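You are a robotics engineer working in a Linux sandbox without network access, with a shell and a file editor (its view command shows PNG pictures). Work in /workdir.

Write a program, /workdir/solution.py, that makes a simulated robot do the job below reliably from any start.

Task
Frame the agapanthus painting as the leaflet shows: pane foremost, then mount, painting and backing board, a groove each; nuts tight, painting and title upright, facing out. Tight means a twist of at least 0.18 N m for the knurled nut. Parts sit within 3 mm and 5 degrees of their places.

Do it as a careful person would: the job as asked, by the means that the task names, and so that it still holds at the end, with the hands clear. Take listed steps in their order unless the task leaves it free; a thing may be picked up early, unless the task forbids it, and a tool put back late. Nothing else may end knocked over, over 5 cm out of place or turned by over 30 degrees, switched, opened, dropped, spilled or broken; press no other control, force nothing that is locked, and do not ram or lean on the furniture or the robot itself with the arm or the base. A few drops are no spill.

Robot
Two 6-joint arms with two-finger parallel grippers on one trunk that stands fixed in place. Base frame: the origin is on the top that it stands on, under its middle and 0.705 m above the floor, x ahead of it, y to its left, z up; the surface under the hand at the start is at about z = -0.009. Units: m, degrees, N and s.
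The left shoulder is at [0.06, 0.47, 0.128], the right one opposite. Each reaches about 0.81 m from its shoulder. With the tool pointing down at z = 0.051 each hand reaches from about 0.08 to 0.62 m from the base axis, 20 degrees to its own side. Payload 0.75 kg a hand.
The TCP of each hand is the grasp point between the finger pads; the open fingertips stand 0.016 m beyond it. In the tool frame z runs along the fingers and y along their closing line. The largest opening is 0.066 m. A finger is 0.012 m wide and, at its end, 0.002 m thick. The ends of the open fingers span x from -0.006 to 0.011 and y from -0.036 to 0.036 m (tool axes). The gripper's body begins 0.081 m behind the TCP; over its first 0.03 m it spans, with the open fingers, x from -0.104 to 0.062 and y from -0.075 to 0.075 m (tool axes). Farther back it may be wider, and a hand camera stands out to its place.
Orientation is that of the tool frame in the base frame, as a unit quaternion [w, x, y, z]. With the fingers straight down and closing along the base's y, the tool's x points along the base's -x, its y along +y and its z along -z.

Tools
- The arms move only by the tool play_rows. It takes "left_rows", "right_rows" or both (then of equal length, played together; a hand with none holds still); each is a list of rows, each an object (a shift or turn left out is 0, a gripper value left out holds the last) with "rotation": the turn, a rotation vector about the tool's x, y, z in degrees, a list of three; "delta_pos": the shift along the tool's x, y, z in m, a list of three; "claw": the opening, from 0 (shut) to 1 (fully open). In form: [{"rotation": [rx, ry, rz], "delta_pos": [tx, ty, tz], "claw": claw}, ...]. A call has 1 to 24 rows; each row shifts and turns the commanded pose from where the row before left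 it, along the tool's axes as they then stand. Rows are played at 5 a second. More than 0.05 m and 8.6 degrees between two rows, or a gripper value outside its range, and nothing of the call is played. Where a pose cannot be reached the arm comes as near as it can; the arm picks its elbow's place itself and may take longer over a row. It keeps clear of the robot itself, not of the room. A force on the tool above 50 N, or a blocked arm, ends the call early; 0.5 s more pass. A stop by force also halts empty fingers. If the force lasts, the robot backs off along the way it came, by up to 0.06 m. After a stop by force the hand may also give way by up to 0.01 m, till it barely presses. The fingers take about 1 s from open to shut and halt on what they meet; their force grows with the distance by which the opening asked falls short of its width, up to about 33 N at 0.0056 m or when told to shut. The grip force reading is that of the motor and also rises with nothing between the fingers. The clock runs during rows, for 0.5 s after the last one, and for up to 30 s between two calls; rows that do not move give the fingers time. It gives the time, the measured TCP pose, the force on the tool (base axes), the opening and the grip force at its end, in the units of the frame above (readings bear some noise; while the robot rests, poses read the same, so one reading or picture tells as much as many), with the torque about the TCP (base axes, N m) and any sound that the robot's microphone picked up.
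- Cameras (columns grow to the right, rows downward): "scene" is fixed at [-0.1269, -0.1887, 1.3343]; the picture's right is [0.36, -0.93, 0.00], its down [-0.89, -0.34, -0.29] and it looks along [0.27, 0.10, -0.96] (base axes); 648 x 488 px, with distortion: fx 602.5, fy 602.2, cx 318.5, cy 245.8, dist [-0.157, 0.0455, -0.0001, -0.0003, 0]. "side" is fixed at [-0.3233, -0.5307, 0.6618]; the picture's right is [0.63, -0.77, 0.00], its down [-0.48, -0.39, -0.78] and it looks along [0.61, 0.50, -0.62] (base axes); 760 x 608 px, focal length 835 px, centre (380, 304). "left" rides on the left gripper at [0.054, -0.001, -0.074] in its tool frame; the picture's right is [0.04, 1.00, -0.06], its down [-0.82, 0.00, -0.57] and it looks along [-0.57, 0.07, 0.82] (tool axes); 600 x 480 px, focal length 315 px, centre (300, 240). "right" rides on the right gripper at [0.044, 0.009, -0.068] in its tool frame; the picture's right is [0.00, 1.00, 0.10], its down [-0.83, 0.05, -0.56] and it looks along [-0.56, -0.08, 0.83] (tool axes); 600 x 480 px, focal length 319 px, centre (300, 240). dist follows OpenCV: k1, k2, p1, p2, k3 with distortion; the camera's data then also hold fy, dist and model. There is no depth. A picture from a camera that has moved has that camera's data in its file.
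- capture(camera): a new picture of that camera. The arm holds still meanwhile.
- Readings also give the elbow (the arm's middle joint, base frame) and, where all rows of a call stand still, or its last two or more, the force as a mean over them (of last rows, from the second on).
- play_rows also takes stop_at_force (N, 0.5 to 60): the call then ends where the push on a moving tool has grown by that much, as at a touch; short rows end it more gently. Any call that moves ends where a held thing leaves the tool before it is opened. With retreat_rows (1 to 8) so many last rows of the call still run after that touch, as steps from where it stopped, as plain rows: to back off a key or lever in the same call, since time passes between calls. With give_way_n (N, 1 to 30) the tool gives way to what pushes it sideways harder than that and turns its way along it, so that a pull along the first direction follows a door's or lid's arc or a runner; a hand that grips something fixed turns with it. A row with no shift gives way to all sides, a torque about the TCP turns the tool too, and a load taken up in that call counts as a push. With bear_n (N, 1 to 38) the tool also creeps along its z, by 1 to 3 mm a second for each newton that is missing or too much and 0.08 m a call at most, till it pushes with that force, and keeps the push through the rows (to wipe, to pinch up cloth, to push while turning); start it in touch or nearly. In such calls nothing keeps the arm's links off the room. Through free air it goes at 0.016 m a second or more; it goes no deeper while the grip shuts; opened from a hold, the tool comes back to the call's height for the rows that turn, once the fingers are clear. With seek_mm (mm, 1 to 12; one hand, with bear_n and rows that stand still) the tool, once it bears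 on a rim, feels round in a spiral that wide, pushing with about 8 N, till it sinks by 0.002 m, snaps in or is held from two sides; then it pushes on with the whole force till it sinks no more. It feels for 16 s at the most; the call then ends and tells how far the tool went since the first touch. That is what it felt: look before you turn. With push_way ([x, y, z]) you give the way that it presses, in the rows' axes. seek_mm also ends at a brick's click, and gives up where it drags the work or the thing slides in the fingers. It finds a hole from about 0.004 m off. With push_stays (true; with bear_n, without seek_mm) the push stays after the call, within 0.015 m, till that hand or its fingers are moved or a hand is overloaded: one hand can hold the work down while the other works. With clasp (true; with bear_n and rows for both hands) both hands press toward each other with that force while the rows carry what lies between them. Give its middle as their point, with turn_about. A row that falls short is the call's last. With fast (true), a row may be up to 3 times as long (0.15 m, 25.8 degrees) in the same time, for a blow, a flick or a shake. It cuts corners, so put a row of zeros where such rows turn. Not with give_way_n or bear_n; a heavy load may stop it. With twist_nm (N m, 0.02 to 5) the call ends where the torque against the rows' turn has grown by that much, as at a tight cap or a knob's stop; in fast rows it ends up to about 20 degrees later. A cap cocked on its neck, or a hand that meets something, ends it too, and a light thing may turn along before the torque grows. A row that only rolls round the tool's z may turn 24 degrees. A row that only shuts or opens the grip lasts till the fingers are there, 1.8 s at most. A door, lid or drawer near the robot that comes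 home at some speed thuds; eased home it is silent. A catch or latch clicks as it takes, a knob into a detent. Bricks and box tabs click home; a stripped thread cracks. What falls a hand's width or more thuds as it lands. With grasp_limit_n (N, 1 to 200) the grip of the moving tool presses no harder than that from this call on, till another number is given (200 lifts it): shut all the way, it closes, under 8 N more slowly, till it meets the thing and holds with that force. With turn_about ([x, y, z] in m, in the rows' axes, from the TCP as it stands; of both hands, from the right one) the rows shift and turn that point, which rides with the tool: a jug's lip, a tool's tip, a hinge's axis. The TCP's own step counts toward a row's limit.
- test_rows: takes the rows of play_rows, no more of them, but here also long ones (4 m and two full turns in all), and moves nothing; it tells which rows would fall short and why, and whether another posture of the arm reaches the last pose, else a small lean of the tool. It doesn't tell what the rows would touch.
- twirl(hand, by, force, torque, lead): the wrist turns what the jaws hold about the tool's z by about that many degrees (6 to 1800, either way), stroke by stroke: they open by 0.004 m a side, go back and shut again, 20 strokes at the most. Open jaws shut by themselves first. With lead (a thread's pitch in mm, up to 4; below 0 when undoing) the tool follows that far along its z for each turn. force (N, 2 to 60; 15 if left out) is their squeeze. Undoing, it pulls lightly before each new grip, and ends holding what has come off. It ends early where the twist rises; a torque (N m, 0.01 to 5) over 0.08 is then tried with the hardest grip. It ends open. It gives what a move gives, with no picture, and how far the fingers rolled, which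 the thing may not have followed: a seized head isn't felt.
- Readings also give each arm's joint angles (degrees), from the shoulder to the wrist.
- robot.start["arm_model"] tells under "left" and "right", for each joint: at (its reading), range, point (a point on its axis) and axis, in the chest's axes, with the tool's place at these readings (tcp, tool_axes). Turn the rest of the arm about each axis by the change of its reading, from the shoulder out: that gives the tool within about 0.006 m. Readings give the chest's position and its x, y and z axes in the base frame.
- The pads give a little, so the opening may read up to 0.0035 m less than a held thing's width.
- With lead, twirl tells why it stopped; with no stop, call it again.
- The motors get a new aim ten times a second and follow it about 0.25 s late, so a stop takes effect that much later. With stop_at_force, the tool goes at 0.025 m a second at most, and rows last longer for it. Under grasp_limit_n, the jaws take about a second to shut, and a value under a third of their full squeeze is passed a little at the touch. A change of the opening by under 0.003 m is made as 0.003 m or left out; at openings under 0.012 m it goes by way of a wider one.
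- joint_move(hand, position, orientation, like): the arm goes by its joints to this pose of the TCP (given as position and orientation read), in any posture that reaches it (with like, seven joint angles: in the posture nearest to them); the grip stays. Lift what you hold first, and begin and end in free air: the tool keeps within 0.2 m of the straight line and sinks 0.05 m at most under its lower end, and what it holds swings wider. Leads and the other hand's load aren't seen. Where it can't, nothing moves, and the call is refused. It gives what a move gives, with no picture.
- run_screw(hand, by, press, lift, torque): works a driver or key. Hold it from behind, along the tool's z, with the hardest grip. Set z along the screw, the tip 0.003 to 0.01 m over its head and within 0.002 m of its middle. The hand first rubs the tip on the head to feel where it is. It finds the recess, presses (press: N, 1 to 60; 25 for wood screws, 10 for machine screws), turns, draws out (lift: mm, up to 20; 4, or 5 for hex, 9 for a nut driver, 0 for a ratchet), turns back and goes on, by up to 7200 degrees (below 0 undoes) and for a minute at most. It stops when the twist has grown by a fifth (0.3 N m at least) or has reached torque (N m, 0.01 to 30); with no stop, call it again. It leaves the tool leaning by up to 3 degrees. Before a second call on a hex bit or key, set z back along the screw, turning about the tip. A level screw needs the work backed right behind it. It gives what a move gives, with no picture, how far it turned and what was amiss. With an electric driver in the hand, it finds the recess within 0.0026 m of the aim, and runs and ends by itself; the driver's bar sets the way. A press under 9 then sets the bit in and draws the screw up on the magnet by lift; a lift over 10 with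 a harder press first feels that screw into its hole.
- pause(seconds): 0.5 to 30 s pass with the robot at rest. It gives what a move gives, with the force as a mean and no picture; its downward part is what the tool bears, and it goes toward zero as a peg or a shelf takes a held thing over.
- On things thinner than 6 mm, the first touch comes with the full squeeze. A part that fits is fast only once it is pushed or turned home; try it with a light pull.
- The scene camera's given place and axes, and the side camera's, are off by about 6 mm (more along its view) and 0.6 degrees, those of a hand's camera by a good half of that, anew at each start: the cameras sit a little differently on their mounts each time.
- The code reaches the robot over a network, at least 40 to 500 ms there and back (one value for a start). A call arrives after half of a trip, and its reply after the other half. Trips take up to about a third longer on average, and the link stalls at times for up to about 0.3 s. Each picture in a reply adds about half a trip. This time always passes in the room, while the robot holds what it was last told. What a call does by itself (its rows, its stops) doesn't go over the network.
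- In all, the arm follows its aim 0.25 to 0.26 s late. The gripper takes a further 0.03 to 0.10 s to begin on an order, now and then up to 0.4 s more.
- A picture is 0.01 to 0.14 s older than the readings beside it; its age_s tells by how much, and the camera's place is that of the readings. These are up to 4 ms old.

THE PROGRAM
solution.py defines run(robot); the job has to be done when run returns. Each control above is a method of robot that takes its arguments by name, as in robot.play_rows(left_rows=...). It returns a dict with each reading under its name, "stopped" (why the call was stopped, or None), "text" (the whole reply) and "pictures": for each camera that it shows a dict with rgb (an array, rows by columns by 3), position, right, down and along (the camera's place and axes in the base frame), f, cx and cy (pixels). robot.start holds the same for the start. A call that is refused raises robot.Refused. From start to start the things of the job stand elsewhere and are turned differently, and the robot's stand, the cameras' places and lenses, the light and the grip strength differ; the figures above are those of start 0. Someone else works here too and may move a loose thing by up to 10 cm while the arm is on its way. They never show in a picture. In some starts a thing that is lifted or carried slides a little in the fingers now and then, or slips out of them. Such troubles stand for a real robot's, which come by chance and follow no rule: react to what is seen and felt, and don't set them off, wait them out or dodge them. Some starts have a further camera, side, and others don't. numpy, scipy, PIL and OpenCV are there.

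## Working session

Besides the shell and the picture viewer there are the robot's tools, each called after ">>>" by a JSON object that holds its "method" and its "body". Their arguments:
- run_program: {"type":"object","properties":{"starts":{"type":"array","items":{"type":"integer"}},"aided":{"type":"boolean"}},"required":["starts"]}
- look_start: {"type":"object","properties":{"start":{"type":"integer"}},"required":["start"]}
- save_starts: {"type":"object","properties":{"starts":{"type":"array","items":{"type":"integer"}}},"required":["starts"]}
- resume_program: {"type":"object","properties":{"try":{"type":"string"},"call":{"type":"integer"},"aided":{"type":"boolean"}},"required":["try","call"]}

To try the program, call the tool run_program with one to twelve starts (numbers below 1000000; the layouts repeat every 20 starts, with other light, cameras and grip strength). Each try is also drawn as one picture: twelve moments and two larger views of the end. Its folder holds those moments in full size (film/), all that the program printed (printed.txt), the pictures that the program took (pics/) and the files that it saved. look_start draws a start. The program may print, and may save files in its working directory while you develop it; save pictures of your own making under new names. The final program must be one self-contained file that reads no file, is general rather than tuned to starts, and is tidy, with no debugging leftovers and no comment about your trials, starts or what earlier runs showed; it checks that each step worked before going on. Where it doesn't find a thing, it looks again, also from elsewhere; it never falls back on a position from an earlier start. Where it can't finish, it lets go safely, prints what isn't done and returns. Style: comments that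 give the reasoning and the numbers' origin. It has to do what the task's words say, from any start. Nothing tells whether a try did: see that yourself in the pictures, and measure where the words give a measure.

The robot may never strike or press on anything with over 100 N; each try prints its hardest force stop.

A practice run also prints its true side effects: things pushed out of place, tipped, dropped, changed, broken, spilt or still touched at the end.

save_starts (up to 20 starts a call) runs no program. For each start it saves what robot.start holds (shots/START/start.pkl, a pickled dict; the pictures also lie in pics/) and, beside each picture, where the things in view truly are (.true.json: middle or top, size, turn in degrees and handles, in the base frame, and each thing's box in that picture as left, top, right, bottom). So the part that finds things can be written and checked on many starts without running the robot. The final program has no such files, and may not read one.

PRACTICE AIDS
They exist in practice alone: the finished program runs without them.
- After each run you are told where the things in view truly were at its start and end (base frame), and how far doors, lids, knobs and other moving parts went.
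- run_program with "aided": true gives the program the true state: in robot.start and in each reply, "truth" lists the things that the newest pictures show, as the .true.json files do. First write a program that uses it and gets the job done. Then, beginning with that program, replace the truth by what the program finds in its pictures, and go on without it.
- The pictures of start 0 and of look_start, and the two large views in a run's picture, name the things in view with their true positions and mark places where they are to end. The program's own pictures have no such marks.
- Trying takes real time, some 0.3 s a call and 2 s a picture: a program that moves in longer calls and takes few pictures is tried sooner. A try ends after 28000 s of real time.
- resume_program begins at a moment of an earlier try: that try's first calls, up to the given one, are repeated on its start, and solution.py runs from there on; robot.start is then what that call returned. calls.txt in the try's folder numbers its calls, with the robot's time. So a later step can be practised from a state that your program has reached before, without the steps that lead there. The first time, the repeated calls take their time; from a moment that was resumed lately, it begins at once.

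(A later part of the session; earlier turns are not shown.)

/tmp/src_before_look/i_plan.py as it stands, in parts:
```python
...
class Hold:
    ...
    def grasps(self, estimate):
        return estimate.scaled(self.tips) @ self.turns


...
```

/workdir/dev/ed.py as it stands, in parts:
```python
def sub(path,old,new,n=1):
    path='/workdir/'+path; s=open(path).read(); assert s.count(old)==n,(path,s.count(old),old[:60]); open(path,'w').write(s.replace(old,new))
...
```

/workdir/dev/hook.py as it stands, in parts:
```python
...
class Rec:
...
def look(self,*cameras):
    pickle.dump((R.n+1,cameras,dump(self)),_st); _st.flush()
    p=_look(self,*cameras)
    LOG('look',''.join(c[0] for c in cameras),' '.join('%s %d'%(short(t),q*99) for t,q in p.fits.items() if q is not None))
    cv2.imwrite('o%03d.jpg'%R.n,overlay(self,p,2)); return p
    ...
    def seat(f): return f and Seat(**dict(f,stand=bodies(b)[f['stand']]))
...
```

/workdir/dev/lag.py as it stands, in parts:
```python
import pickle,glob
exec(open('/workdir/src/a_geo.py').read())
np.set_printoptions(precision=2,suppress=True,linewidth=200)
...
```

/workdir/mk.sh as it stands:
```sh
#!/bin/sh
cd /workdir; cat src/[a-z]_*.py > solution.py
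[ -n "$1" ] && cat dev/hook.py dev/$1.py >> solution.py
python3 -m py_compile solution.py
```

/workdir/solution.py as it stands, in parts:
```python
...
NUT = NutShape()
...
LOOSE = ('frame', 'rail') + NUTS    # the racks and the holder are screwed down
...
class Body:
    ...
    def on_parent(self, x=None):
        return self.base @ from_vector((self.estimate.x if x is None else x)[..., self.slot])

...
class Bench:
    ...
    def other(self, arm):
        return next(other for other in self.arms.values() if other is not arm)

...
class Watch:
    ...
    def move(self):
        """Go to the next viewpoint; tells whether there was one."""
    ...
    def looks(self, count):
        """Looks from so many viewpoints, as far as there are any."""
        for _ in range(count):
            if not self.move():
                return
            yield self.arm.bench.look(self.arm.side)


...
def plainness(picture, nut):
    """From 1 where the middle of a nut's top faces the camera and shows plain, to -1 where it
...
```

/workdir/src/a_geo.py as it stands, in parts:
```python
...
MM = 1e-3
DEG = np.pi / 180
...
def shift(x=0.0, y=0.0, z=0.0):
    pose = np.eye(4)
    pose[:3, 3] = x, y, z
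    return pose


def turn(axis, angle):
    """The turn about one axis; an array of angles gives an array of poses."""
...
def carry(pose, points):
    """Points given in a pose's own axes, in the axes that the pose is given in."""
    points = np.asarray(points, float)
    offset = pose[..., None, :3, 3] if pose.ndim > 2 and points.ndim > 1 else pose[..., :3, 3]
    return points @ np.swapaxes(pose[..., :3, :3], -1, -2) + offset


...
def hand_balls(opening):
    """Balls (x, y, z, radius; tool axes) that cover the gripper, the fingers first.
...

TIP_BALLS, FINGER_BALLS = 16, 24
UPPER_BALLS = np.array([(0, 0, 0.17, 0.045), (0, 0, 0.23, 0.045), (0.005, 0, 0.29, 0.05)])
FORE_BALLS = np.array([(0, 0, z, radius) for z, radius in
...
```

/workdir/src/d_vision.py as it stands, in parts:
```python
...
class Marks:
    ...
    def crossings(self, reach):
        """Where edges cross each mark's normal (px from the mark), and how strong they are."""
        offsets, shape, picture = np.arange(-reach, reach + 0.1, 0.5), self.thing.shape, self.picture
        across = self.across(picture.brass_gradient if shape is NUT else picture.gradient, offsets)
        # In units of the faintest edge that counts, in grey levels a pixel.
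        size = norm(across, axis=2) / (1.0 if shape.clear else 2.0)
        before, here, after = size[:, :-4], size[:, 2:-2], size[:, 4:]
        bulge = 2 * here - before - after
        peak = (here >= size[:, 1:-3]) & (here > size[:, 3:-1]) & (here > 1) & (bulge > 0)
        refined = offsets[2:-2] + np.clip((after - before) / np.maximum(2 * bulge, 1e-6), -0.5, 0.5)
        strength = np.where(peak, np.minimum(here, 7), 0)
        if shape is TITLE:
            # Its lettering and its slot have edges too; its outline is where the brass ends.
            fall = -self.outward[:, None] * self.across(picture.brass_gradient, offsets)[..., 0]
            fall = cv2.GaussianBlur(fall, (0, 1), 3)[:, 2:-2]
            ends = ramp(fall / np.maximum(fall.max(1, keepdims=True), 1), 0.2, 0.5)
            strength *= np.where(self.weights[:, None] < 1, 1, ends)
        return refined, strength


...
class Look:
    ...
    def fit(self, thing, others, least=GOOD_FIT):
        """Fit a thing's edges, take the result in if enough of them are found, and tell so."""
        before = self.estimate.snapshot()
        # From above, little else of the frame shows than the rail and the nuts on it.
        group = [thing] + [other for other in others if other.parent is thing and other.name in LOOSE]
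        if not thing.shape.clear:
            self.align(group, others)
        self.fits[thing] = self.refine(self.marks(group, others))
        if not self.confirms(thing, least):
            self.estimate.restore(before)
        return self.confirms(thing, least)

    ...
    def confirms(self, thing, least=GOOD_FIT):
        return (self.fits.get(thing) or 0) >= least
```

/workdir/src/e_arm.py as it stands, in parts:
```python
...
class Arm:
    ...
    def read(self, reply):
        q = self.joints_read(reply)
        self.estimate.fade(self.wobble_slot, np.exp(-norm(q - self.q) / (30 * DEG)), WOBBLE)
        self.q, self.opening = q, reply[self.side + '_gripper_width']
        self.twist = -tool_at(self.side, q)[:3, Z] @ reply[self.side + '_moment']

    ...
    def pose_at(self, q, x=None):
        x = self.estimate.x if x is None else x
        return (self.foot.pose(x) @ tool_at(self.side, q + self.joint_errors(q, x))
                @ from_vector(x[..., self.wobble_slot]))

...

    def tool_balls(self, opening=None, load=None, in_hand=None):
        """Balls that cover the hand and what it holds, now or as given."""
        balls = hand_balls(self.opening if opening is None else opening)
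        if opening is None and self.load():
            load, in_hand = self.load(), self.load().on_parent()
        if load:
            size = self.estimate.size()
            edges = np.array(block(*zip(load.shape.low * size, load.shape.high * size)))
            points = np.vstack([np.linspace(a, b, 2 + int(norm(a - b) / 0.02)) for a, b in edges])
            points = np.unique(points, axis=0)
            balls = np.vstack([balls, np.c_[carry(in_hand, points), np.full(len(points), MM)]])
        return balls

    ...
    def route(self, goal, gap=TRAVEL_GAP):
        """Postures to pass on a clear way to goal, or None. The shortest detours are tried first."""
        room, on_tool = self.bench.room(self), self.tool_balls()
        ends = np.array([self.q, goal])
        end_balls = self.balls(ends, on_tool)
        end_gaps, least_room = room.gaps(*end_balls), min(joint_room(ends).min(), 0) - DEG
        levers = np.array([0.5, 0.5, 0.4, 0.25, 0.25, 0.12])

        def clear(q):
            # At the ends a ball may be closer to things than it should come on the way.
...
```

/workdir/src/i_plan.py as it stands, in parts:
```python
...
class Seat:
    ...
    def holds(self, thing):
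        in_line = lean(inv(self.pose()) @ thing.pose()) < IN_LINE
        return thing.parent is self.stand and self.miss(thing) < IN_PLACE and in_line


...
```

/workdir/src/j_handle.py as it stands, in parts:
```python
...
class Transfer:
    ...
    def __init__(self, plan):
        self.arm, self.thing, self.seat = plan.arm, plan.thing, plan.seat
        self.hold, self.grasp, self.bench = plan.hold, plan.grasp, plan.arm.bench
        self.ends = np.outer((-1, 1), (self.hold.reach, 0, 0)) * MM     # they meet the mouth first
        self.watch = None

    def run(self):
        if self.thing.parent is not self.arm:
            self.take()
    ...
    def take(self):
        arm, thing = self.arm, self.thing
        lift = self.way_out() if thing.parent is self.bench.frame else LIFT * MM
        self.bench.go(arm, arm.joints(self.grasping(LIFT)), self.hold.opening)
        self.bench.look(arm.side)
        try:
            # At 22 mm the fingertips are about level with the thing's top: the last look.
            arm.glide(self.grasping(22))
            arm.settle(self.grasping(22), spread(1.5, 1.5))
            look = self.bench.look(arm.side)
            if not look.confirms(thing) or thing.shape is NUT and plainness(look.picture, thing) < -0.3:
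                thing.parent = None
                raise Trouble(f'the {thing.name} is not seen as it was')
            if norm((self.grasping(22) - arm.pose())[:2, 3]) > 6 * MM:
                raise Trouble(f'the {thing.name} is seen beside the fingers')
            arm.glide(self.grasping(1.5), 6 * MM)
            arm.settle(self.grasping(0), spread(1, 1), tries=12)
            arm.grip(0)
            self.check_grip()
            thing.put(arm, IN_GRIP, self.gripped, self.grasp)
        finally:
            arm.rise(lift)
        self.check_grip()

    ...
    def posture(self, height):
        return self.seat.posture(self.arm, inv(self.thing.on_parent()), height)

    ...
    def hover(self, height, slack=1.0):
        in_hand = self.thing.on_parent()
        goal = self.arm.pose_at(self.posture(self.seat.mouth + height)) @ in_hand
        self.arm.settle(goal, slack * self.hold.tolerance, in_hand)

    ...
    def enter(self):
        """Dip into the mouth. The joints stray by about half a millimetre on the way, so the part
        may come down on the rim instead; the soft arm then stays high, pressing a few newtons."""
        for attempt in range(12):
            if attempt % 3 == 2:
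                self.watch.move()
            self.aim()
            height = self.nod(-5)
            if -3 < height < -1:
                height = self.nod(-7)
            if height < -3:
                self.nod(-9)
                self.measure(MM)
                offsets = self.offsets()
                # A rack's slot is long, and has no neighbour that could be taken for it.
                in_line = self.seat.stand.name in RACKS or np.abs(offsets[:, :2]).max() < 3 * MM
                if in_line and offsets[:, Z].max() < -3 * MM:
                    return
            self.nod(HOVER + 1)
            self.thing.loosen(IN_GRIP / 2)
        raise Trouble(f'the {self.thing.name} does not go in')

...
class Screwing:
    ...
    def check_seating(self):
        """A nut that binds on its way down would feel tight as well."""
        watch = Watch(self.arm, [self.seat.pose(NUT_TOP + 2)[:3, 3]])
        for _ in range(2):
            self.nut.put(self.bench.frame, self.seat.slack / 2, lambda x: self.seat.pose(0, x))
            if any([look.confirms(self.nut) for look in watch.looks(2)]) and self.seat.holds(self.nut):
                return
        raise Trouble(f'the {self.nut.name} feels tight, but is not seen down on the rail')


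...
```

```bash
cd /workdir && cat src/i_plan.py src/k_job.py
```

```text
# ------------------------------------------------------------------------------- planning

LIFT = 45                   # mm: parts are taken from straight above, and lifted so far
NUT_LIFT = 24               # mm: that brings the fingertips over a nut on its stud
POST_LIFT = 75              # mm: the same for a post of the frame
WORKABLE, EASY = 0.25, 0.55     # see ease()
IN_GROOVE = spread((0.6, 0.4, 0.5), 0.3)    # a sheet's play in the frame
ON_STUD = spread((0.6, 0.4, 2.5), 0.4)      # the rail or a nut may also stick above its place
IN_PLACE, IN_LINE = 2.5 * MM, 3.5 * DEG     # a little inside what the task allows


class Hold:
    """The ways to grip a kind of part, in mm and degrees: where the fingertips may go (in its
    axes), how the tool may be turned and leant, how wide the part is there, how far its ends
    reach from its middle, and how exactly it has to be aimed."""

    def __init__(self, xs, y, zs, yaws, tilts, best_tilt, width, opening, reach=0,
                 tolerance=spread((0.45, 0.55, 1.2), (1.5, 0.6, 0.3)), pad=PAD_MIDDLE):
        xs, zs, yaws, tilts = np.array(list(itertools.product(xs, zs, yaws, tilts)), float).T
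        # The fingertip is 9 mm wide; the heights are meant for its lower corner.
        zs += 4.5 * np.abs(np.sin(tilts * DEG))
        self.tips = np.c_[xs, y + 0 * xs, np.where(np.abs(tilts) < 90, zs, NUT_TOP - zs)]
        self.turns = pointing_down(yaws * DEG, tilts * DEG) @ shift(-pad, 0, -FINGERTIP)
        self.width, self.opening = width * MM, opening * MM
        self.best_tilt, self.reach, self.tolerance = best_tilt, reach, tolerance

    def dislike(self, grasps):
        """Off its middle, or held less deep, a part turns in the fingers more easily."""
        xs, _, zs = carry(grasps, FINGERTIP * UP).T / MM
        tilts = np.arcsin(grasps[:, Z, X]) / DEG
        return 0.25 * (xs / 50) ** 2 + 0.1 * ((tilts - self.best_tilt) / 30) ** 2 + 0.06 * zs


# Leant by 35 degrees, the hand's camera looks straight down.
SHEET_HOLD = Hold(range(-45, 46, 15), 0, [SHEET_TOP - 24], (0, 180), range(-30, 66, 6), 30,
                  width=3, opening=26, reach=SHEET_X)
# The large tilts are for a nut that lies on its side or on its head.
NUT_HOLD = Hold([0], 0, [4], range(0, 360, 20), (0, 15, 30, 42, 54, -54, 135, -135, 143, -143), 0,
                width=2 * NUT_RADIUS, opening=46,
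                tolerance=spread((0.5, 0.5, 1.2), (1.5, 1.5, 20)), pad=0)
HOLDS = {
    **dict.fromkeys(SHEETS, SHEET_HOLD), **dict.fromkeys(NUTS, NUT_HOLD),
    'rail': Hold(range(-75, 76, 15), 0, [4], (0, 180), range(-30, 61, 6), 30,
                 width=2 * RAIL_Y, opening=56, reach=STUD_X),
    # Across its faces the gripper's body would meet the frame, so the title is held by its ends.
    'title': Hold([0], 0, (11.5, 17), (90, 270), range(-60, 61, 3), 39, width=2 * TITLE_X,
                  opening=66, reach=TITLE_X, tolerance=spread((0.5, 0.4, 1.2), (1.5, 1, 0.5))),
    # Dragged by its top the frame would tip, so a post is held as low as the fingers reach.
    'frame': Hold((-80, 80), STUD_Y, [80], (0, 180), range(4, 61, 8), 40,
                  width=POST_Y[1] - POST_Y[0], opening=60),
}


class Seat:
    """A place for a part: a point (mm) of its stand, and a pose from there. Heights above it,
    in mm: where the part enters (0 on the table), is let go, and is clear to be carried."""

    def __init__(self, stand, point=(0, 0, 0), turned=np.eye(4), mouth=0.0, let_go=0.0,
                 clear=LIFT, slack=ON_STUD, pivot=np.eye(4)):
        self.stand, self.point, self.turned, self.pivot = stand, np.array(point), turned, pivot
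        self.mouth, self.let_go, self.clear, self.slack = mouth, let_go, clear, slack

    def pose(self, height=0.0, x=None):
        offset = self.stand.estimate.scaled(self.point + height * UP, x)
        return self.stand.pose(x) @ offset @ self.turned

    def posture(self, arm, grasp, height):
        """The posture that holds the part so high over its place."""
        straight = min(height, self.mouth or height)
        pose = self.pose(straight)
        return raised(arm.joints(pose @ grasp), pose[:3, 3], arm.side, (height - straight) * MM)

    def receive(self, thing):
        """Take it that the thing has been let go here."""
        thing.put(self.stand, self.slack, lambda x: self.pose(0, x), self.pivot)
        if self.slack is IN_SLOT:
            thing.home = self

    def and_neighbours(self):
        """This seat, and the free grooves that a sheet meant for it might have got into."""
        behind = [y for y in GROOVE_Y.values() if y > self.point[Y] and self.slack is IN_GROOVE]
        return [self] + [Seat(self.stand, (0, y, GROOVE_FLOOR), self.turned, slack=IN_GROOVE)
                         for y in behind]

    def miss(self, thing):
        """How far the thing's corners are from their places; a nut may be turned any way."""
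        corners = np.array(list(itertools.product(*zip(thing.shape.low, thing.shape.high))))
        corners[:, :2] *= thing.shape is not NUT
        return norm(carry(thing.pose(), corners) - carry(self.pose(), corners), axis=1).max()

    def holds(self, thing):
        in_line = lean(inv(self.pose()) @ thing.pose()) < IN_LINE
        return thing.parent is self.stand and self.miss(thing) < IN_PLACE and in_line


def frame_seats(frame, name, end=0):
    """Where a part belongs in the frame; one without a front may go in either way round."""
    either_way = turn(Z, np.array([0, np.pi]))
    if name in SHEETS:
        # The fingers stay above the other sheets, so this one slides the last bit by itself.
        return [Seat(frame, (0, GROOVE_Y[name], GROOVE_FLOOR), turned, POST_TOP - GROOVE_FLOOR, 27,
                     STUD_TOP - GROOVE_FLOOR + 15, IN_GROOVE)
                for turned in either_way[:1 if name == 'painting' else 2]]
    if name == 'rail':
        return [Seat(frame, (0, STUD_Y, POST_TOP), turned, STUD_TOP - POST_TOP, clear=55)
                for turned in either_way]
    if name == 'title':
        return [Seat(frame, (0, TITLE_Y, TITLE_FLOOR), mouth=BASE_TOP - TITLE_FLOOR, clear=35,
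                     slack=spread((0.6, 0.4, 1.5), (6, 0.4, 0.4)))]
    return [Seat(frame, (end * STUD_X, STUD_Y, STUD_TOP - LEAD_IN), turned, LEAD_IN, clear=30)
            for turned in turn(Z, np.arange(0, 360, 40) * DEG)]


def table_seat(bench, pose, resting=np.eye(4)):
    turned = shift(*pose[:2, 3]) @ turn(Z, heading(pose)) @ resting
    return Seat(bench.table, turned=turned, slack=NUDGED, pivot=inv(resting))


def stand_seat(stand, y, turned=np.eye(4), let_go=0.0):
    floor = RACK_FLOOR if stand.name in RACKS else HOLDER_FLOOR
    return Seat(stand, (0, y, floor), turned, stand.shape.high[Z] / MM - floor, let_go,
                slack=IN_SLOT)


def grasps_of(thing):
    """The tool's poses, in the thing's axes, that there are to choose from."""
    if isinstance(thing.parent, Arm):
        return inv(thing.on_parent())[None]
    return thing.estimate.scaled(HOLDS[thing.name].tips) @ HOLDS[thing.name].turns


def ease(arm, q, opening, room):
    """How well the arm passes each row of postures: 0 at the limit, and 1 with 12 degrees left
    in each joint, 4 mm round the fingers' ends and 20 mm round the rest."""
    result = np.minimum(joint_room(q).min(1) / (12 * DEG), 1)
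    result[np.abs(np.diff(q, axis=1)).max((1, 2)) > 40 * DEG] = -9      # a joint would flip over
    gaps = room.gaps(*arm.balls(q[result > 0], hand_balls(opening))).min(1)
    gaps = np.minimum(gaps[:, :TIP_BALLS].min(1) / (4 * MM), gaps[:, TIP_BALLS:].min(1) / (20 * MM))
    result[result > 0] = np.minimum(result[result > 0], gaps)
    return result


def ease_of_taking(bench, thing, pose=None, lift=LIFT):
    """For each arm and grasp, the ease of taking the thing where it is, or at another pose."""
    if pose is None and isinstance(thing.parent, Arm):
        return np.array([[1.0 if arm is thing.parent else -9] for arm in bench.arms.values()])
    pose = thing.unleant() if pose is None else pose
    poses = np.array([shift(z=share * lift * MM) @ pose for share in (0, 0.5, 1)])
    tools, room = poses @ grasps_of(thing)[:, None], bench.room(without=[thing])
    return np.array([ease(arm, arm.joints(tools), HOLDS[thing.name].opening, room)
                     for arm in bench.arms.values()])


def ease_of_putting(bench, thing, seats):
    """For each seat, arm and grasp, the ease of putting the thing there."""
    grasps, room = grasps_of(thing), bench.room(without=[thing])

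    def postures(seat, arm):
        heights = seat.let_go, (seat.let_go + seat.mouth) / 2, seat.mouth, seat.clear
        return np.stack([seat.posture(arm, grasps, height) for height in heights], 1)

    return np.array([[ease(arm, postures(seat, arm), HOLDS[thing.name].opening, room)
                      for arm in bench.arms.values()] for seat in seats])


def ease_of_screwing(bench, nut, seat):
    """For each arm and grasp; the hand has to stand plumb to roll the nut round."""
    plumb = grasps_of(nut)[:, Z, Z] < -0.999
    return np.where(plumb, ease_of_taking(bench, nut, seat.pose(), NUT_LIFT), -9)


class Plan:
    """The best arm, grasp and seat for bringing a thing to one of these seats."""

    def __init__(self, bench, thing, seats):
        self.thing, self.hold, grasps = thing, HOLDS[thing.name], grasps_of(thing)
        taking, putting = ease_of_taking(bench, thing), ease_of_putting(bench, thing, seats)
        least = np.minimum(taking, putting)
        scores = least + 0.1 * (taking + putting) + (least > WORKABLE) - self.hold.dislike(grasps)
        # After a trouble, chance has a say, so that the same thing is not tried over and over.
        scores += np.random.default_rng(thing.troubles).uniform(0, 0.15 * thing.troubles, least.shape)
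        seat, arm, grasp = best = np.unravel_index(scores.argmax(), scores.shape)
        self.seat, self.arm, self.grasp = seats[seat], list(bench.arms.values())[arm], grasps[grasp]
        self.ease = least[best]


def footprint_gaps(room, thing, poses):
    """The clearance round a thing's lowest part, if it stood at each of these poses."""
    low, high = thing.shape.boxes[0] * thing.estimate.size()
    rim = np.array(outline(*np.c_[low, high][:2], 8 * MM))
    points = np.linspace(rim[:, 0], rim[:, 1], 14).reshape(-1, 3)
    return room.gaps(carry(poses, points), 0, floor=False).min(-1)


def resting_places(bench, thing):
    """Seats where a thing can be left for a while: a free slot for a plate, else the table."""
    if thing.name in LOOSE:
        random, room = np.random.default_rng(0), bench.room(without=[thing])
        spots = [table_seat(bench, shift(x, y) @ turn(Z, yaw)) for x, y, yaw in
                 random.uniform((0.08, -0.36, -np.pi), (0.5, 0.36, np.pi), (900, 3))]
        return [spot for spot in spots if footprint_gaps(room, thing, spot.pose()) > 25 * MM]
    # A rack's slots are deeper than the title's foot below the fingers.
    return [stand_seat(rack, y, turned, 6 * (thing.name == 'title'))
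            for rack in map(bench.things.get, RACKS) for y in both(RACK_SLOT_Y)
            for turned in turn(Z, np.array([0, np.pi]))
            if all(rider.on_parent()[Y, 3] * y < 0 for rider in bench.riders(rack))]


def relay_plan(bench, thing, seats):
    """The plan that sets a thing down where a hand can take it anew for its seat, or None."""
    taking, putting = ease_of_taking(bench, thing), ease_of_putting(bench, thing, seats).max(0)
    best, best_ease = None, WORKABLE
    for spot in resting_places(bench, thing):
        least = np.minimum(ease_of_taking(bench, thing, spot.pose()), putting).max()
        if least > best_ease:
            least = min(least, np.minimum(taking, ease_of_putting(bench, thing, [spot])).max())
        if least > best_ease:
            best, best_ease = spot, least
        if best_ease > 0.8:
            break
    return best and Plan(bench, thing, [best])


def setting_down_plan(bench, thing):
    """The plan that sets a thing down safely, and a nut as upright as the hand can. Let go at
    24 degrees, it rocks onto its collar; from its head it only gets to its side at one go."""
    spots = resting_places(bench, thing)
    if thing.shape is not NUT:
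        return Plan(bench, thing, spots)
    plans = {}
    for tilt, spot in itertools.product((0, 24, 98), spots[:16]):
        rests = NUT.resting(tilt * DEG, bench.estimate.size()) @ turn(Z, np.arange(18) * 20 * DEG)
        plan = Plan(bench, thing, [table_seat(bench, spot.pose(), rest) for rest in rests])
        plans[plan] = plan.ease - tilt / 500
        if plan.ease > 2 * WORKABLE:
            break
    return max(plans, key=plans.get)


def transfer_plan(bench, thing, seats):
    """Straight to a seat if that is workable; else to where the thing can be taken anew.
    That is also tried now and then with a rail or nut that keeps giving trouble in the hand."""
    held, plan = isinstance(thing.parent, Arm), Plan(bench, thing, seats)
    if thing.shape is NUT and not held and lean(thing.pose()) > 20 * DEG:
        plan = setting_down_plan(bench, thing)
    elif plan.ease < WORKABLE or held and thing.name in LOOSE and thing.troubles % 3 == 2:
        plan = relay_plan(bench, thing, seats) or plan
    if plan.ease <= 0 and held:
        plan = setting_down_plan(bench, thing)
    if plan.ease <= 0:
        raise Trouble(f'no hand can bring the {thing.name} to its place')
    return plan


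def outlook(bench, thing, seats, least=-np.inf):
    """How easily the thing can be fitted where the frame stands, if that is above least.
    It may be set down and taken anew on the way, but for a plate that is the last resort."""
    result = ease_of_screwing(bench, thing, seats[0]).max() if thing.shape is NUT else 1
    if result > least and thing.parent is not bench.frame:
        taking, putting = ease_of_taking(bench, thing), ease_of_putting(bench, thing, seats[:2])
        if thing.name in LOOSE:
            return min(result, taking.max(), putting.max())
        relayed = 0.4 * np.minimum(taking.max(1, keepdims=True), putting).max()
        result = min(result, max(np.minimum(taking, putting).max(), relayed))
    return result


def drag_tools(poses, grasps):
    """The tool's poses for each grasp: coming on, dragging the frame through poses, going off."""
    tools, off = poses @ grasps[..., None, :, :], shift(z=-POST_LIFT * MM)
    return np.concatenate([tools[..., :1, :, :] @ off, tools, tools[..., -1:, :, :] @ off], -3)


def drag_plan(bench, thing, seats):
    """The arm, the grasp and the poses for the shortest drag of the frame after which the thing
    is easy to fit, or else for the one that helps most. None if none helps."""
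    frame, random = bench.frame, np.random.default_rng(0)
    start, base, grasps = upright(frame.pose()), frame.base, grasps_of(frame)
    grasps = grasps[grasps[:, X, Z] * grasps[:, X, 3] < 0]      # those from outside
    room = bench.room(without=[frame] + bench.riders(frame))
    # Between the racks only moves along the frame's own axes pass, so these are drawn more
    # often (the cube), and a turn may be left till late. It counts by the way of the frame's ends.
    moves = random.normal(size=(2000, 3)) ** 3
    moves *= np.linspace(0.015, 0.22, len(moves))[:, None] / norm(moves, axis=1, keepdims=True)
    shares = np.linspace(0, 1, 9)
    least_gaps = np.minimum(footprint_gaps(room, frame, start) + (5 * shares - 2) * MM, 10 * MM)
    best, best_outlook = None, outlook(bench, thing, seats) + 0.1
    for (x, y, arc), delay in zip(moves, itertools.cycle((1, 1, 3))):
        poses = np.array([start @ shift(share * x, share * y) @ turn(Z, share ** delay * arc / 0.11)
                          for share in shares])
        if (footprint_gaps(room, frame, poses) < least_gaps).any():
            continue
        eases = np.array([ease(arm, arm.joints(drag_tools(poses, grasps)), HOLDS['frame'].opening,
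                               room) for arm in bench.arms.values()])
        if eases.max() < WORKABLE + 0.15:
            continue
        frame.base = inv(bench.table.pose()) @ poses[-1] @ inv(start) @ bench.table.pose() @ base
        after, frame.base = outlook(bench, thing, seats, best_outlook), base
        if after > best_outlook:
            scores = eases - HOLDS['frame'].dislike(grasps)
            arm, grasp = np.unravel_index(scores.argmax(), scores.shape)
            best, best_outlook = (list(bench.arms.values())[arm], grasps[grasp], poses), after + 0.03
            if after > EASY + 0.15:
                break
    return best


# ------------------------------------------------------------------------------------ job

class Job:
    """Fits the parts one by one. Each step is chosen afresh from what is known, so after any
    trouble the work simply goes on from where things now are."""

    def __init__(self, robot):
        self.bench = Bench(robot)
        self.fitted = {}        # for each part that is done, its seat

    def run(self):
        bench, things = self.bench, self.bench.things
        try:
            survey(bench)
        except Trouble as trouble:
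            print(f'Looking again, for {trouble}')
            survey(bench)
        for name in SHEETS + ('rail',):
            self.fit(things[name])
        for nut, end in self.nuts_and_studs():
            self.fit(nut, end)
        self.fit(things['title'])

    def nuts_and_studs(self):
        """Each nut with the stud that it gets to best. The handier nut goes first, as the frame
        may have to be drawn aside for the other."""
        bench = self.bench
        nuts = sorted((bench.things[name] for name in NUTS),
                      key=lambda nut: -ease_of_taking(bench, nut).max())
        return max((list(zip(nuts, ends)) for ends in ((1, -1), (-1, 1))), key=lambda pairs: sum(
            max(Plan(bench, nut, frame_seats(bench.frame, nut.name, end)).ease, 0)
            for nut, end in pairs))

    def fit(self, thing, end=0):
        seats = frame_seats(self.bench.frame, thing.name, end)
        troubles = []
        for attempt in range(16):
            try:
                self.step(thing, seats, EASY if attempt == 0 else WORKABLE + 0.1)
            except Trouble as trouble:
                print(f'{thing.name}: {trouble}')
                troubles.append(str(trouble))
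                thing.troubles += 1
            if thing in self.fitted:
                thing.slack = np.zeros(6)       # from now on it only moves with the frame
                return
            if troubles and troubles[-5:] == 5 * troubles[-1:]:
                break
        raise Trouble(f'the {thing.name} could not be fitted')

    def step(self, thing, seats, wanted_ease):
        """Do the next thing that brings this part nearer to being done."""
        bench = self.bench
        if isinstance(thing.parent, Arm) and not thing.parent.holds(HOLDS[thing.name].width):
            thing.parent = None
        if bench.frame.parent is None:
            search(bench, [bench.frame])
        if thing.parent is None:
            recover(bench, thing, seats)
        held, in_frame = isinstance(thing.parent, Arm), thing.parent is bench.frame
        seat = min(seats, key=lambda seat: seat.miss(thing))
        if thing.shape is not NUT and seat.holds(thing):
            self.fitted[thing] = seat
            return
        for arm in bench.arms.values():
            if not arm.load():
                bench.park(arm)
        check_frame(bench)
        cramped = not held and outlook(bench, thing, seats) < wanted_ease
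        drag = cramped and drag_plan(bench, thing, seats)
        if drag:
            drag_frame(*drag)
        elif in_frame and thing.shape is NUT:
            screwing = Screwing(bench, thing, seat)
            screwing.run()
            self.fitted[thing] = screwing.seat
        else:
            Transfer(transfer_plan(bench, thing, seats)).run()

    def leave(self):
        """Put down what is still held, and take the hands away."""
        bench = self.bench
        for arm in 3 * sorted(bench.arms.values(), key=lambda arm: arm.load() is not None):
            try:
                plan = arm.load() and setting_down_plan(bench, arm.load())
                if plan and plan.ease > 0:
                    Transfer(plan).run()
                bench.park(arm)
            except Trouble as trouble:
                print(trouble)


def run(robot):
    job = Job(robot)
    try:
        job.run()
    except Trouble as trouble:
        print(f'Stopped: {trouble}')
    job.leave()
    undone = [name for name in SHEETS + ('rail',) + NUTS + ('title',)
              if job.bench.things[name] not in job.fitted]
    print('Not done: ' + ', '.join(undone) if undone else 'The painting is framed.')
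```

```bash
cd /workdir && cat dev/ed.py && cat > /tmp/e1.py <<'EOF'
import sys; sys.path.insert(0,'dev')
from ed import *
sub('src/j_handle.py', """        self.watch = None

    def run(self):""", """        self.watch = None
        self.aside = np.eye(4)      # from where the pictures put the mouth to where it is tried

    def run(self):""")
sub('src/j_handle.py', """        goal = self.arm.pose_at(self.posture(self.seat.mouth + height)) @ in_hand
""", """        goal = self.aside @ self.arm.pose_at(self.posture(self.seat.mouth + height)) @ in_hand
""")
sub('src/j_handle.py', """        may come down on the rim instead; the soft arm then stays high, pressing a few newtons.\"\"\"
        for attempt in range(12):
            if attempt % 3 == 2:
                self.watch.move()
""", """        may come down on the rim instead; the soft arm then stays high, pressing a few newtons.
        If that happens again and again, the pictures may be off as much, so it feels around.\"\"\"
        for attempt in range(12):
            if attempt % 3 == 2:
                self.watch.move()
            if attempt > 3:
                self.aside = shift(*turn(Z, attempt * 135 * DEG)[:3, X] * 0.6 * MM)
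""")
sub('src/j_handle.py', """            if not look.confirms(thing) or thing.shape is NUT and plainness(look.picture, thing) < -0.3:
""", """            tipped = thing.shape is NUT and plainness(look.picture, thing) < -0.3
            if tipped or not look.confirms(thing):
""")
sub('src/j_handle.py', """            if any([look.confirms(self.nut) for look in watch.looks(2)]) and self.seat.holds(self.nut):
""", """            seen = [look.confirms(self.nut) for look in watch.looks(2)]
            if any(seen) and self.seat.holds(self.nut):
""")
sub('src/d_vision.py', """        offsets, shape, picture = np.arange(-reach, reach + 0.1, 0.5), self.thing.shape, self.picture
""", """        shape, picture = self.thing.shape, self.picture
        offsets = np.arange(-reach, reach + 0.1, 0.5)
""")
sub('src/d_vision.py', """        group = [thing] + [other for other in others if other.parent is thing and other.name in LOOSE]
""", """        group = [thing] + [part for part in others if part.parent is thing and part.name in LOOSE]
""")
sub('src/e_arm.py', """Postures to pass on a clear way to goal, or None. The shortest detours are tried first.""",
 """Postures to pass on a clear way to goal, or None. Short detours are tried first.""")
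sub('src/i_plan.py', """        scores += np.random.default_rng(thing.troubles).uniform(0, 0.15 * thing.troubles, least.shape)
""", """        scores += 0.15 * thing.troubles * np.random.default_rng(thing.troubles).random(least.shape)
""")
sub('src/i_plan.py', """            best, best_outlook = (list(bench.arms.values())[arm], grasps[grasp], poses), after + 0.03
""", """            best = list(bench.arms.values())[arm], grasps[grasp], poses
            best_outlook = after + 0.03
""")
sub('src/e_arm.py', """    def tool_balls(self, opening=None, load=None, in_hand=None):
        \"\"\"Balls that cover the hand and what it holds, now or as given.\"\"\"
        balls = hand_balls(self.opening if opening is None else opening)
        if opening is None and self.load():
            load, in_hand = self.load(), self.load().on_parent()
        if load:
""", """    def tool_balls(self):
        \"\"\"Balls that cover the hand and what it holds.\"\"\"
        balls, load = hand_balls(self.opening), self.load()
        if load:
""")
sub('src/e_arm.py', """            points = np.unique(points, axis=0)
            balls = np.vstack([balls, np.c_[carry(in_hand, points), np.full(len(points), MM)]])
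""", """            points = carry(load.on_parent(), np.unique(points, axis=0))
            balls = np.vstack([balls, np.c_[points, np.full(len(points), MM)]])
""")
sub('src/a_geo.py', "TIP_BALLS, FINGER_BALLS = 16, 24\n", "TIP_BALLS = 16              # so many of them cover the fingers' ends\n")
EOF
python3 /tmp/e1.py; grep -n "tool_balls\|FINGER_BALLS" src/*.py dev/hook.py dev/t_all.py; awk 'length>100 {print FILENAME": "FNR}' src/[a-z]_*.py; ./mk.sh; python3 -m pyflakes solution.py 2>&1 | head; python3 - <<'EOF'
import ast,re,collections
s=open('/workdir/solution.py').read()
t=ast.parse(s)
names=set()
for n in ast.walk(t):
    if isinstance(n,(ast.FunctionDef,ast.ClassDef)): names.add(n.name)
    if isinstance(n,ast.Name) and isinstance(n.ctx,ast.Store): names.add(n.id)
    if isinstance(n,ast.Attribute) and isinstance(n.ctx,ast.Store): names.add(n.attr)
loads=collections.Counter()
for n in ast.walk(t):
    if isinstance(n,ast.Name) and isinstance(n.ctx,ast.Load): loads[n.id]+=1
    if isinstance(n,ast.Attribute) and isinstance(n.ctx,ast.Load): loads[n.attr]+=1
print([n for n in names if not loads[n]])
# unused locals/args per function
for f in ast.walk(t):
    if isinstance(f,ast.FunctionDef):
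        st={a.arg for a in f.args.args}|{n.id for n in ast.walk(f) if isinstance(n,ast.Name) and isinstance(n.ctx,ast.Store)}
        ld={n.id for n in ast.walk(f) if isinstance(n,ast.Name) and isinstance(n.ctx,ast.Load)}
        u=st-ld-{'_','self'}
        if u: print(f.name,u)
EOF
cat dev/t_all.py; wc -l dev/hook.py
```

```text
def sub(path,old,new,n=1):
    path='/workdir/'+path; s=open(path).read(); assert s.count(old)==n,(path,s.count(old),old[:60]); open(path,'w').write(s.replace(old,new))
def span(path,a,b,new):
    """replace from the start of a up to the start of b"""
    path='/workdir/'+path; s=open(path).read(); assert s.count(a)==1,(s.count(a),a); i=s.index(a); j=s.index(b,i+1) if b else len(s); open(path,'w').write(s[:i]+new+s[j:])
src/e_arm.py:140:    def tool_balls(self):
src/e_arm.py:154:                                   self.tool_balls() if on_tool is None else on_tool)
src/e_arm.py:162:        room, on_tool = self.bench.room(self), self.tool_balls()
python3.13: No module named pyflakes
['_']

113 dev/hook.py
```

```bash
cd /workdir && grep -n "aside" src/j_handle.py && awk 'length>100 {print FILENAME": "FNR}' src/[a-z]_*.py; cat dev/hook.py; cat dev/sum.sh; ls runs | tail -3
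```

```text
19:        self.aside = np.eye(4)      # from where the pictures put the mouth to where it is tried
50:        aside = carry(self.thing.pose(), tip) - carry(pose, tip)
51:        return shift(*aside + height * MM * UP) @ pose @ self.grasp
122:        goal = self.aside @ self.arm.pose_at(self.posture(self.seat.mouth + height)) @ in_hand
163:                self.aside = shift(*turn(Z, attempt * 135 * DEG)[:3, X] * 0.6 * MM)
377:        arm.follow(arm.q, learn=False)      # unwind, or the hand would spring aside as it opens


import pickle, time, os, traceback
class Rec:
    def __init__(s, robot):
        s.r = robot; s.start = robot.start; s.Refused = robot.Refused
        s.f = open('rec.pkl', 'wb'); pickle.dump(('start', {}, robot.start), s.f); s.n = 0; s.last = robot.start; s.truth=[]
    def __getattr__(s, name):
        def call(**kw):
            out = getattr(s.r, name)(**kw); s.n += 1
            if name!='capture': s.last = out
            s.truth=out.get('truth',[])
            pickle.dump((name, kw, out), s.f); s.f.flush()
            if out.get('stopped'): LOG('STOP',name,out['stopped'])
            if 'ound' in out.get('text','').replace('round','').replace('found',''): LOG('SOUND',[l for l in out['text'].split('\n') if 'ound' in l])
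            return out
        return call
np.set_printoptions(precision=1,suppress=True,linewidth=200)
_log=open('log.txt','w'); R=None
def LOG(*a): print('%3d %5.0f'%(R.n,R.last.get('clock',0)),*a,file=_log,flush=True)
def overlay(b,L,k=1): return np.hstack([overlay1(b,L,p,k) for p in L.pictures])
def overlay1(b,L,p,k):
    im=cv2.resize(p.rgb[:,:,::-1],None,fx=k,fy=k,interpolation=cv2.INTER_CUBIC); im=(255*(im/255.)**0.75).astype(np.uint8)
    for t in b.known():
        m=Marks(p,t,b.known())
        for u,g,s in zip(m.pixels,m.tangents,m.spans):
            a,c=[tuple((((u+.5+e*g*s*.15)*k-.5)*16).astype(int).tolist()) for e in(1,-1)]
            cv2.line(im,a,c,(0,255,0) if L.confirms(t) else (0,0,255),1,cv2.LINE_AA,4)
    return im
def bodies(b): return {'table':b.table,**b.things,**{'cam '+k:v for k,v in b.cameras.items()},**{'arm '+k:v for k,v in b.arms.items()}}
def dump(b):
    B=bodies(b); name={id(v):k for k,v in B.items()}
    return dict(x=b.estimate.x.copy(),cov=b.estimate.cov.copy(),leaflet=b.leaflet,
        B={k:{**{f:(v.__dict__[f]) for f in('base','slack','pivot','q','opening','command','command_known','learnt','turned','snug','troubles') if f in v.__dict__},**({'parent':name.get(id(v.parent))} if hasattr(v,'parent') else {})} for k,v in B.items()})
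def undump(b,d):
    B=bodies(b); b.estimate.restore((d['x'],d['cov'])); b.leaflet=d['leaflet']
    for k,v in d['B'].items():
        B[k].__dict__.update(v)
        if 'parent' in v: B[k].parent=B.get(v['parent'])
def short(t): return t.name[:4] if 'rack' not in t.name else t.name[0]+'rck'
_look=Bench.look; _st=open('states.pkl','wb')
def look(self,*cameras):
    pickle.dump((R.n+1,cameras,dump(self)),_st); _st.flush()
    p=_look(self,*cameras)
    LOG('look',''.join(c[0] for c in cameras),' '.join('%s %d'%(short(t),q*99) for t,q in p.fits.items() if q is not None))
    cv2.imwrite('o%03d.jpg'%R.n,overlay(self,p,2)); return p
Bench.look=look
def traced(cls,name,fmt=lambda *a,**k:''):
    f=getattr(cls,name)
    def g(*a,**k):
        t=time.process_time(); n=R.n
        try: r=f(*a,**k)
        except Trouble as e: LOG(name,fmt(*a,**k),'TROUBLE',e); raise
        LOG(name,fmt(*a,**k),'->','%.3f'%r if isinstance(r,float) else r if isinstance(r,(bool,str,np.bool_)) else '','(%d calls %.1fs)'%(R.n-n,time.process_time()-t)); return r
    setattr(cls,name,g)
traced(Bench,'find',lambda s,t,p:t.name+' %s'%p.fits.get(t))
traced(Arm,'travel',lambda s,q,*a:s.side[0]+' %s'%np.round(q/DEG).astype(int))
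traced(Arm,'settle',lambda s,g,t,w=np.eye(4),**k:s.side[0]+' %s'%(to_vector(inv(g)@s.pose()@w)/spread(1,1)))
def TR(*names): return [(t['name'][:9],t['centre'],t['yaw'],t['tilt']) for t in R.truth if any(n in t['name'] for n in names)]
def resumed0(robot,d,n,first=None):
    global R
    R=Rec(robot); R.start=pickle.load(open(f'/workdir/runs/{first or d}/rec.pkl','rb'))[2]; b=Bench(R)
    undump(b,pickle.load(open(f'/workdir/runs/{d}/ck{n}.pkl','rb'))); return b
import copyreg
def save_job(j):
    r=j.bench.robot; j.bench.robot=None
    def flat(s): return s and dict(s.__dict__,stand=[k for k,v in bodies(j.bench).items() if v is s.stand][0])
    pickle.dump(dict(dump(j.bench),fitted={t.name:flat(s) for t,s in j.fitted.items()},home={n:flat(t.home) for n,t in j.bench.things.items()}),open('ck%d.pkl'%R.n,'wb')); j.bench.robot=r
def resumed(robot,d,n):
    b=resumed0(robot,d,n); j=Job.__new__(Job); j.bench=b; D=pickle.load(open(f'/workdir/runs/{d}/ck{n}.pkl','rb'))
    def seat(f): return f and Seat(**dict(f,stand=bodies(b)[f['stand']]))
    j.fitted={b.things[k]:seat(v) for k,v in D.get('fitted',{}).items()}
    for k,v in D.get('home',{}).items(): b.things[k].home=seat(v)
    return j
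_step=Job.step
def step(j,t,seats,w):
    LOG('=====',t.name); save_job(j)
    try: _step(j,t,seats,w)
    except Trouble as e: LOG('!!!!! TROUBLE',e); raise
    if t in j.fitted: LOG('DONE',t.name,'miss %.1f'%(j.fitted[t].miss(t)/MM))
Job.step=step
def P3(T): return '(%.0f %.0f %.0f)'%(T[0,3]/MM,T[1,3]/MM,heading(T)/DEG)
def mmdeg(T): return to_vector(T)/spread(1,1)
def inhand(s): return mmdeg(s.grasp@s.thing.on_parent()) if s.thing.parent is s.arm else None
traced(Transfer,'__init__',lambda s,p:'PLAN %s %s ease %.2f tilt %.0f %s'%(p.thing.name,p.arm.side,p.ease,np.arcsin(p.grasp[Z,X])/DEG,'' if p.seat.stand is s.bench.frame else 'RELAY '+P3(p.seat.pose())))
traced(Transfer,'take',lambda s:'w %.1f'%(s.arm.opening/MM))
traced(Transfer,'measure',lambda s,*a:'%s d %.2f in %s'%((s.offsets()/MM).ravel(),s.doubt()/MM,inhand(s)))
traced(Transfer,'nod',lambda s,h:'%g %s'%(h,(s.offsets()/MM).ravel()))
traced(Transfer,'release',lambda s:mmdeg(inv(s.seat.pose())@s.thing.pose()))
traced(Screwing,'check_seating',lambda s:mmdeg(inv(s.seat.pose())@s.nut.pose())[:3])
traced(Screwing,'take_hold',lambda s,a:'%.0f w %.1f n %d frame %s'%(a/DEG,s.arm.opening/MM,len(s.stroke),P3(s.bench.frame.pose())))
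_lg=Screwing.let_go
def let_go(s): LOG('  twist',' '.join('%.0f:%.2f'%x for x in TW[-14:])); _lg(s)
Screwing.let_go=let_go
TW=[]
_send=Arm.send
def send(a,*p,**k):
    r=_send(a,*p,**k); TW.append((a.q[5]/DEG,a.twist)); return r
Arm.send=send
_grip=Arm.grip
def grip(a,*p,**k): TW.clear(); return _grip(a,*p,**k)
Arm.grip=grip
_drag=drag_frame
def drag_frame(a,g,poses):
    try: _drag(a,g,poses)
    finally: LOG('DRAG',a.side,P3(poses[0]),'to',P3(poses[-1]),'got',P3(a.bench.frame.pose()))
_run=run
def run(robot):
    global R
    R=Rec(robot)
    try: _run(R)
    except Exception: print(traceback.format_exc()[-600:])
    LOG('cpu %.0f'%time.process_time())
#!/bin/sh
# sum.sh RUNPREFIX: troubles etc. per start
for d in /workdir/runs/$1*; do echo "## $(basename $d)"; grep -E "!!!!!|DONE|DRAG|SOUND|STOP|RELAY|cpu" $d/log.txt | sed 's/  */ /g; s/ calls [0-9.]*s//; s,; the commanded pose.*,,; s/^ //; s/!!!!! TROUBLE/!!/; s/play_rows stopped //; s/__init__ PLAN//' | awk '{ $2=""; if ($3=="DONE") printf "%s:%s@%s ", substr($4,1,4),$NF,$1; else print "\n  " substr($0,1,140) }' | grep -v '^$'; done
041_start176
041_start177
041_start188
```

```bash
cd /workdir && ./mk.sh t_all && df -h /workdir | tail -1 && du -sh runs
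```

```text
/dev/vda        252G   15G   67G  18% /
12G	runs
```

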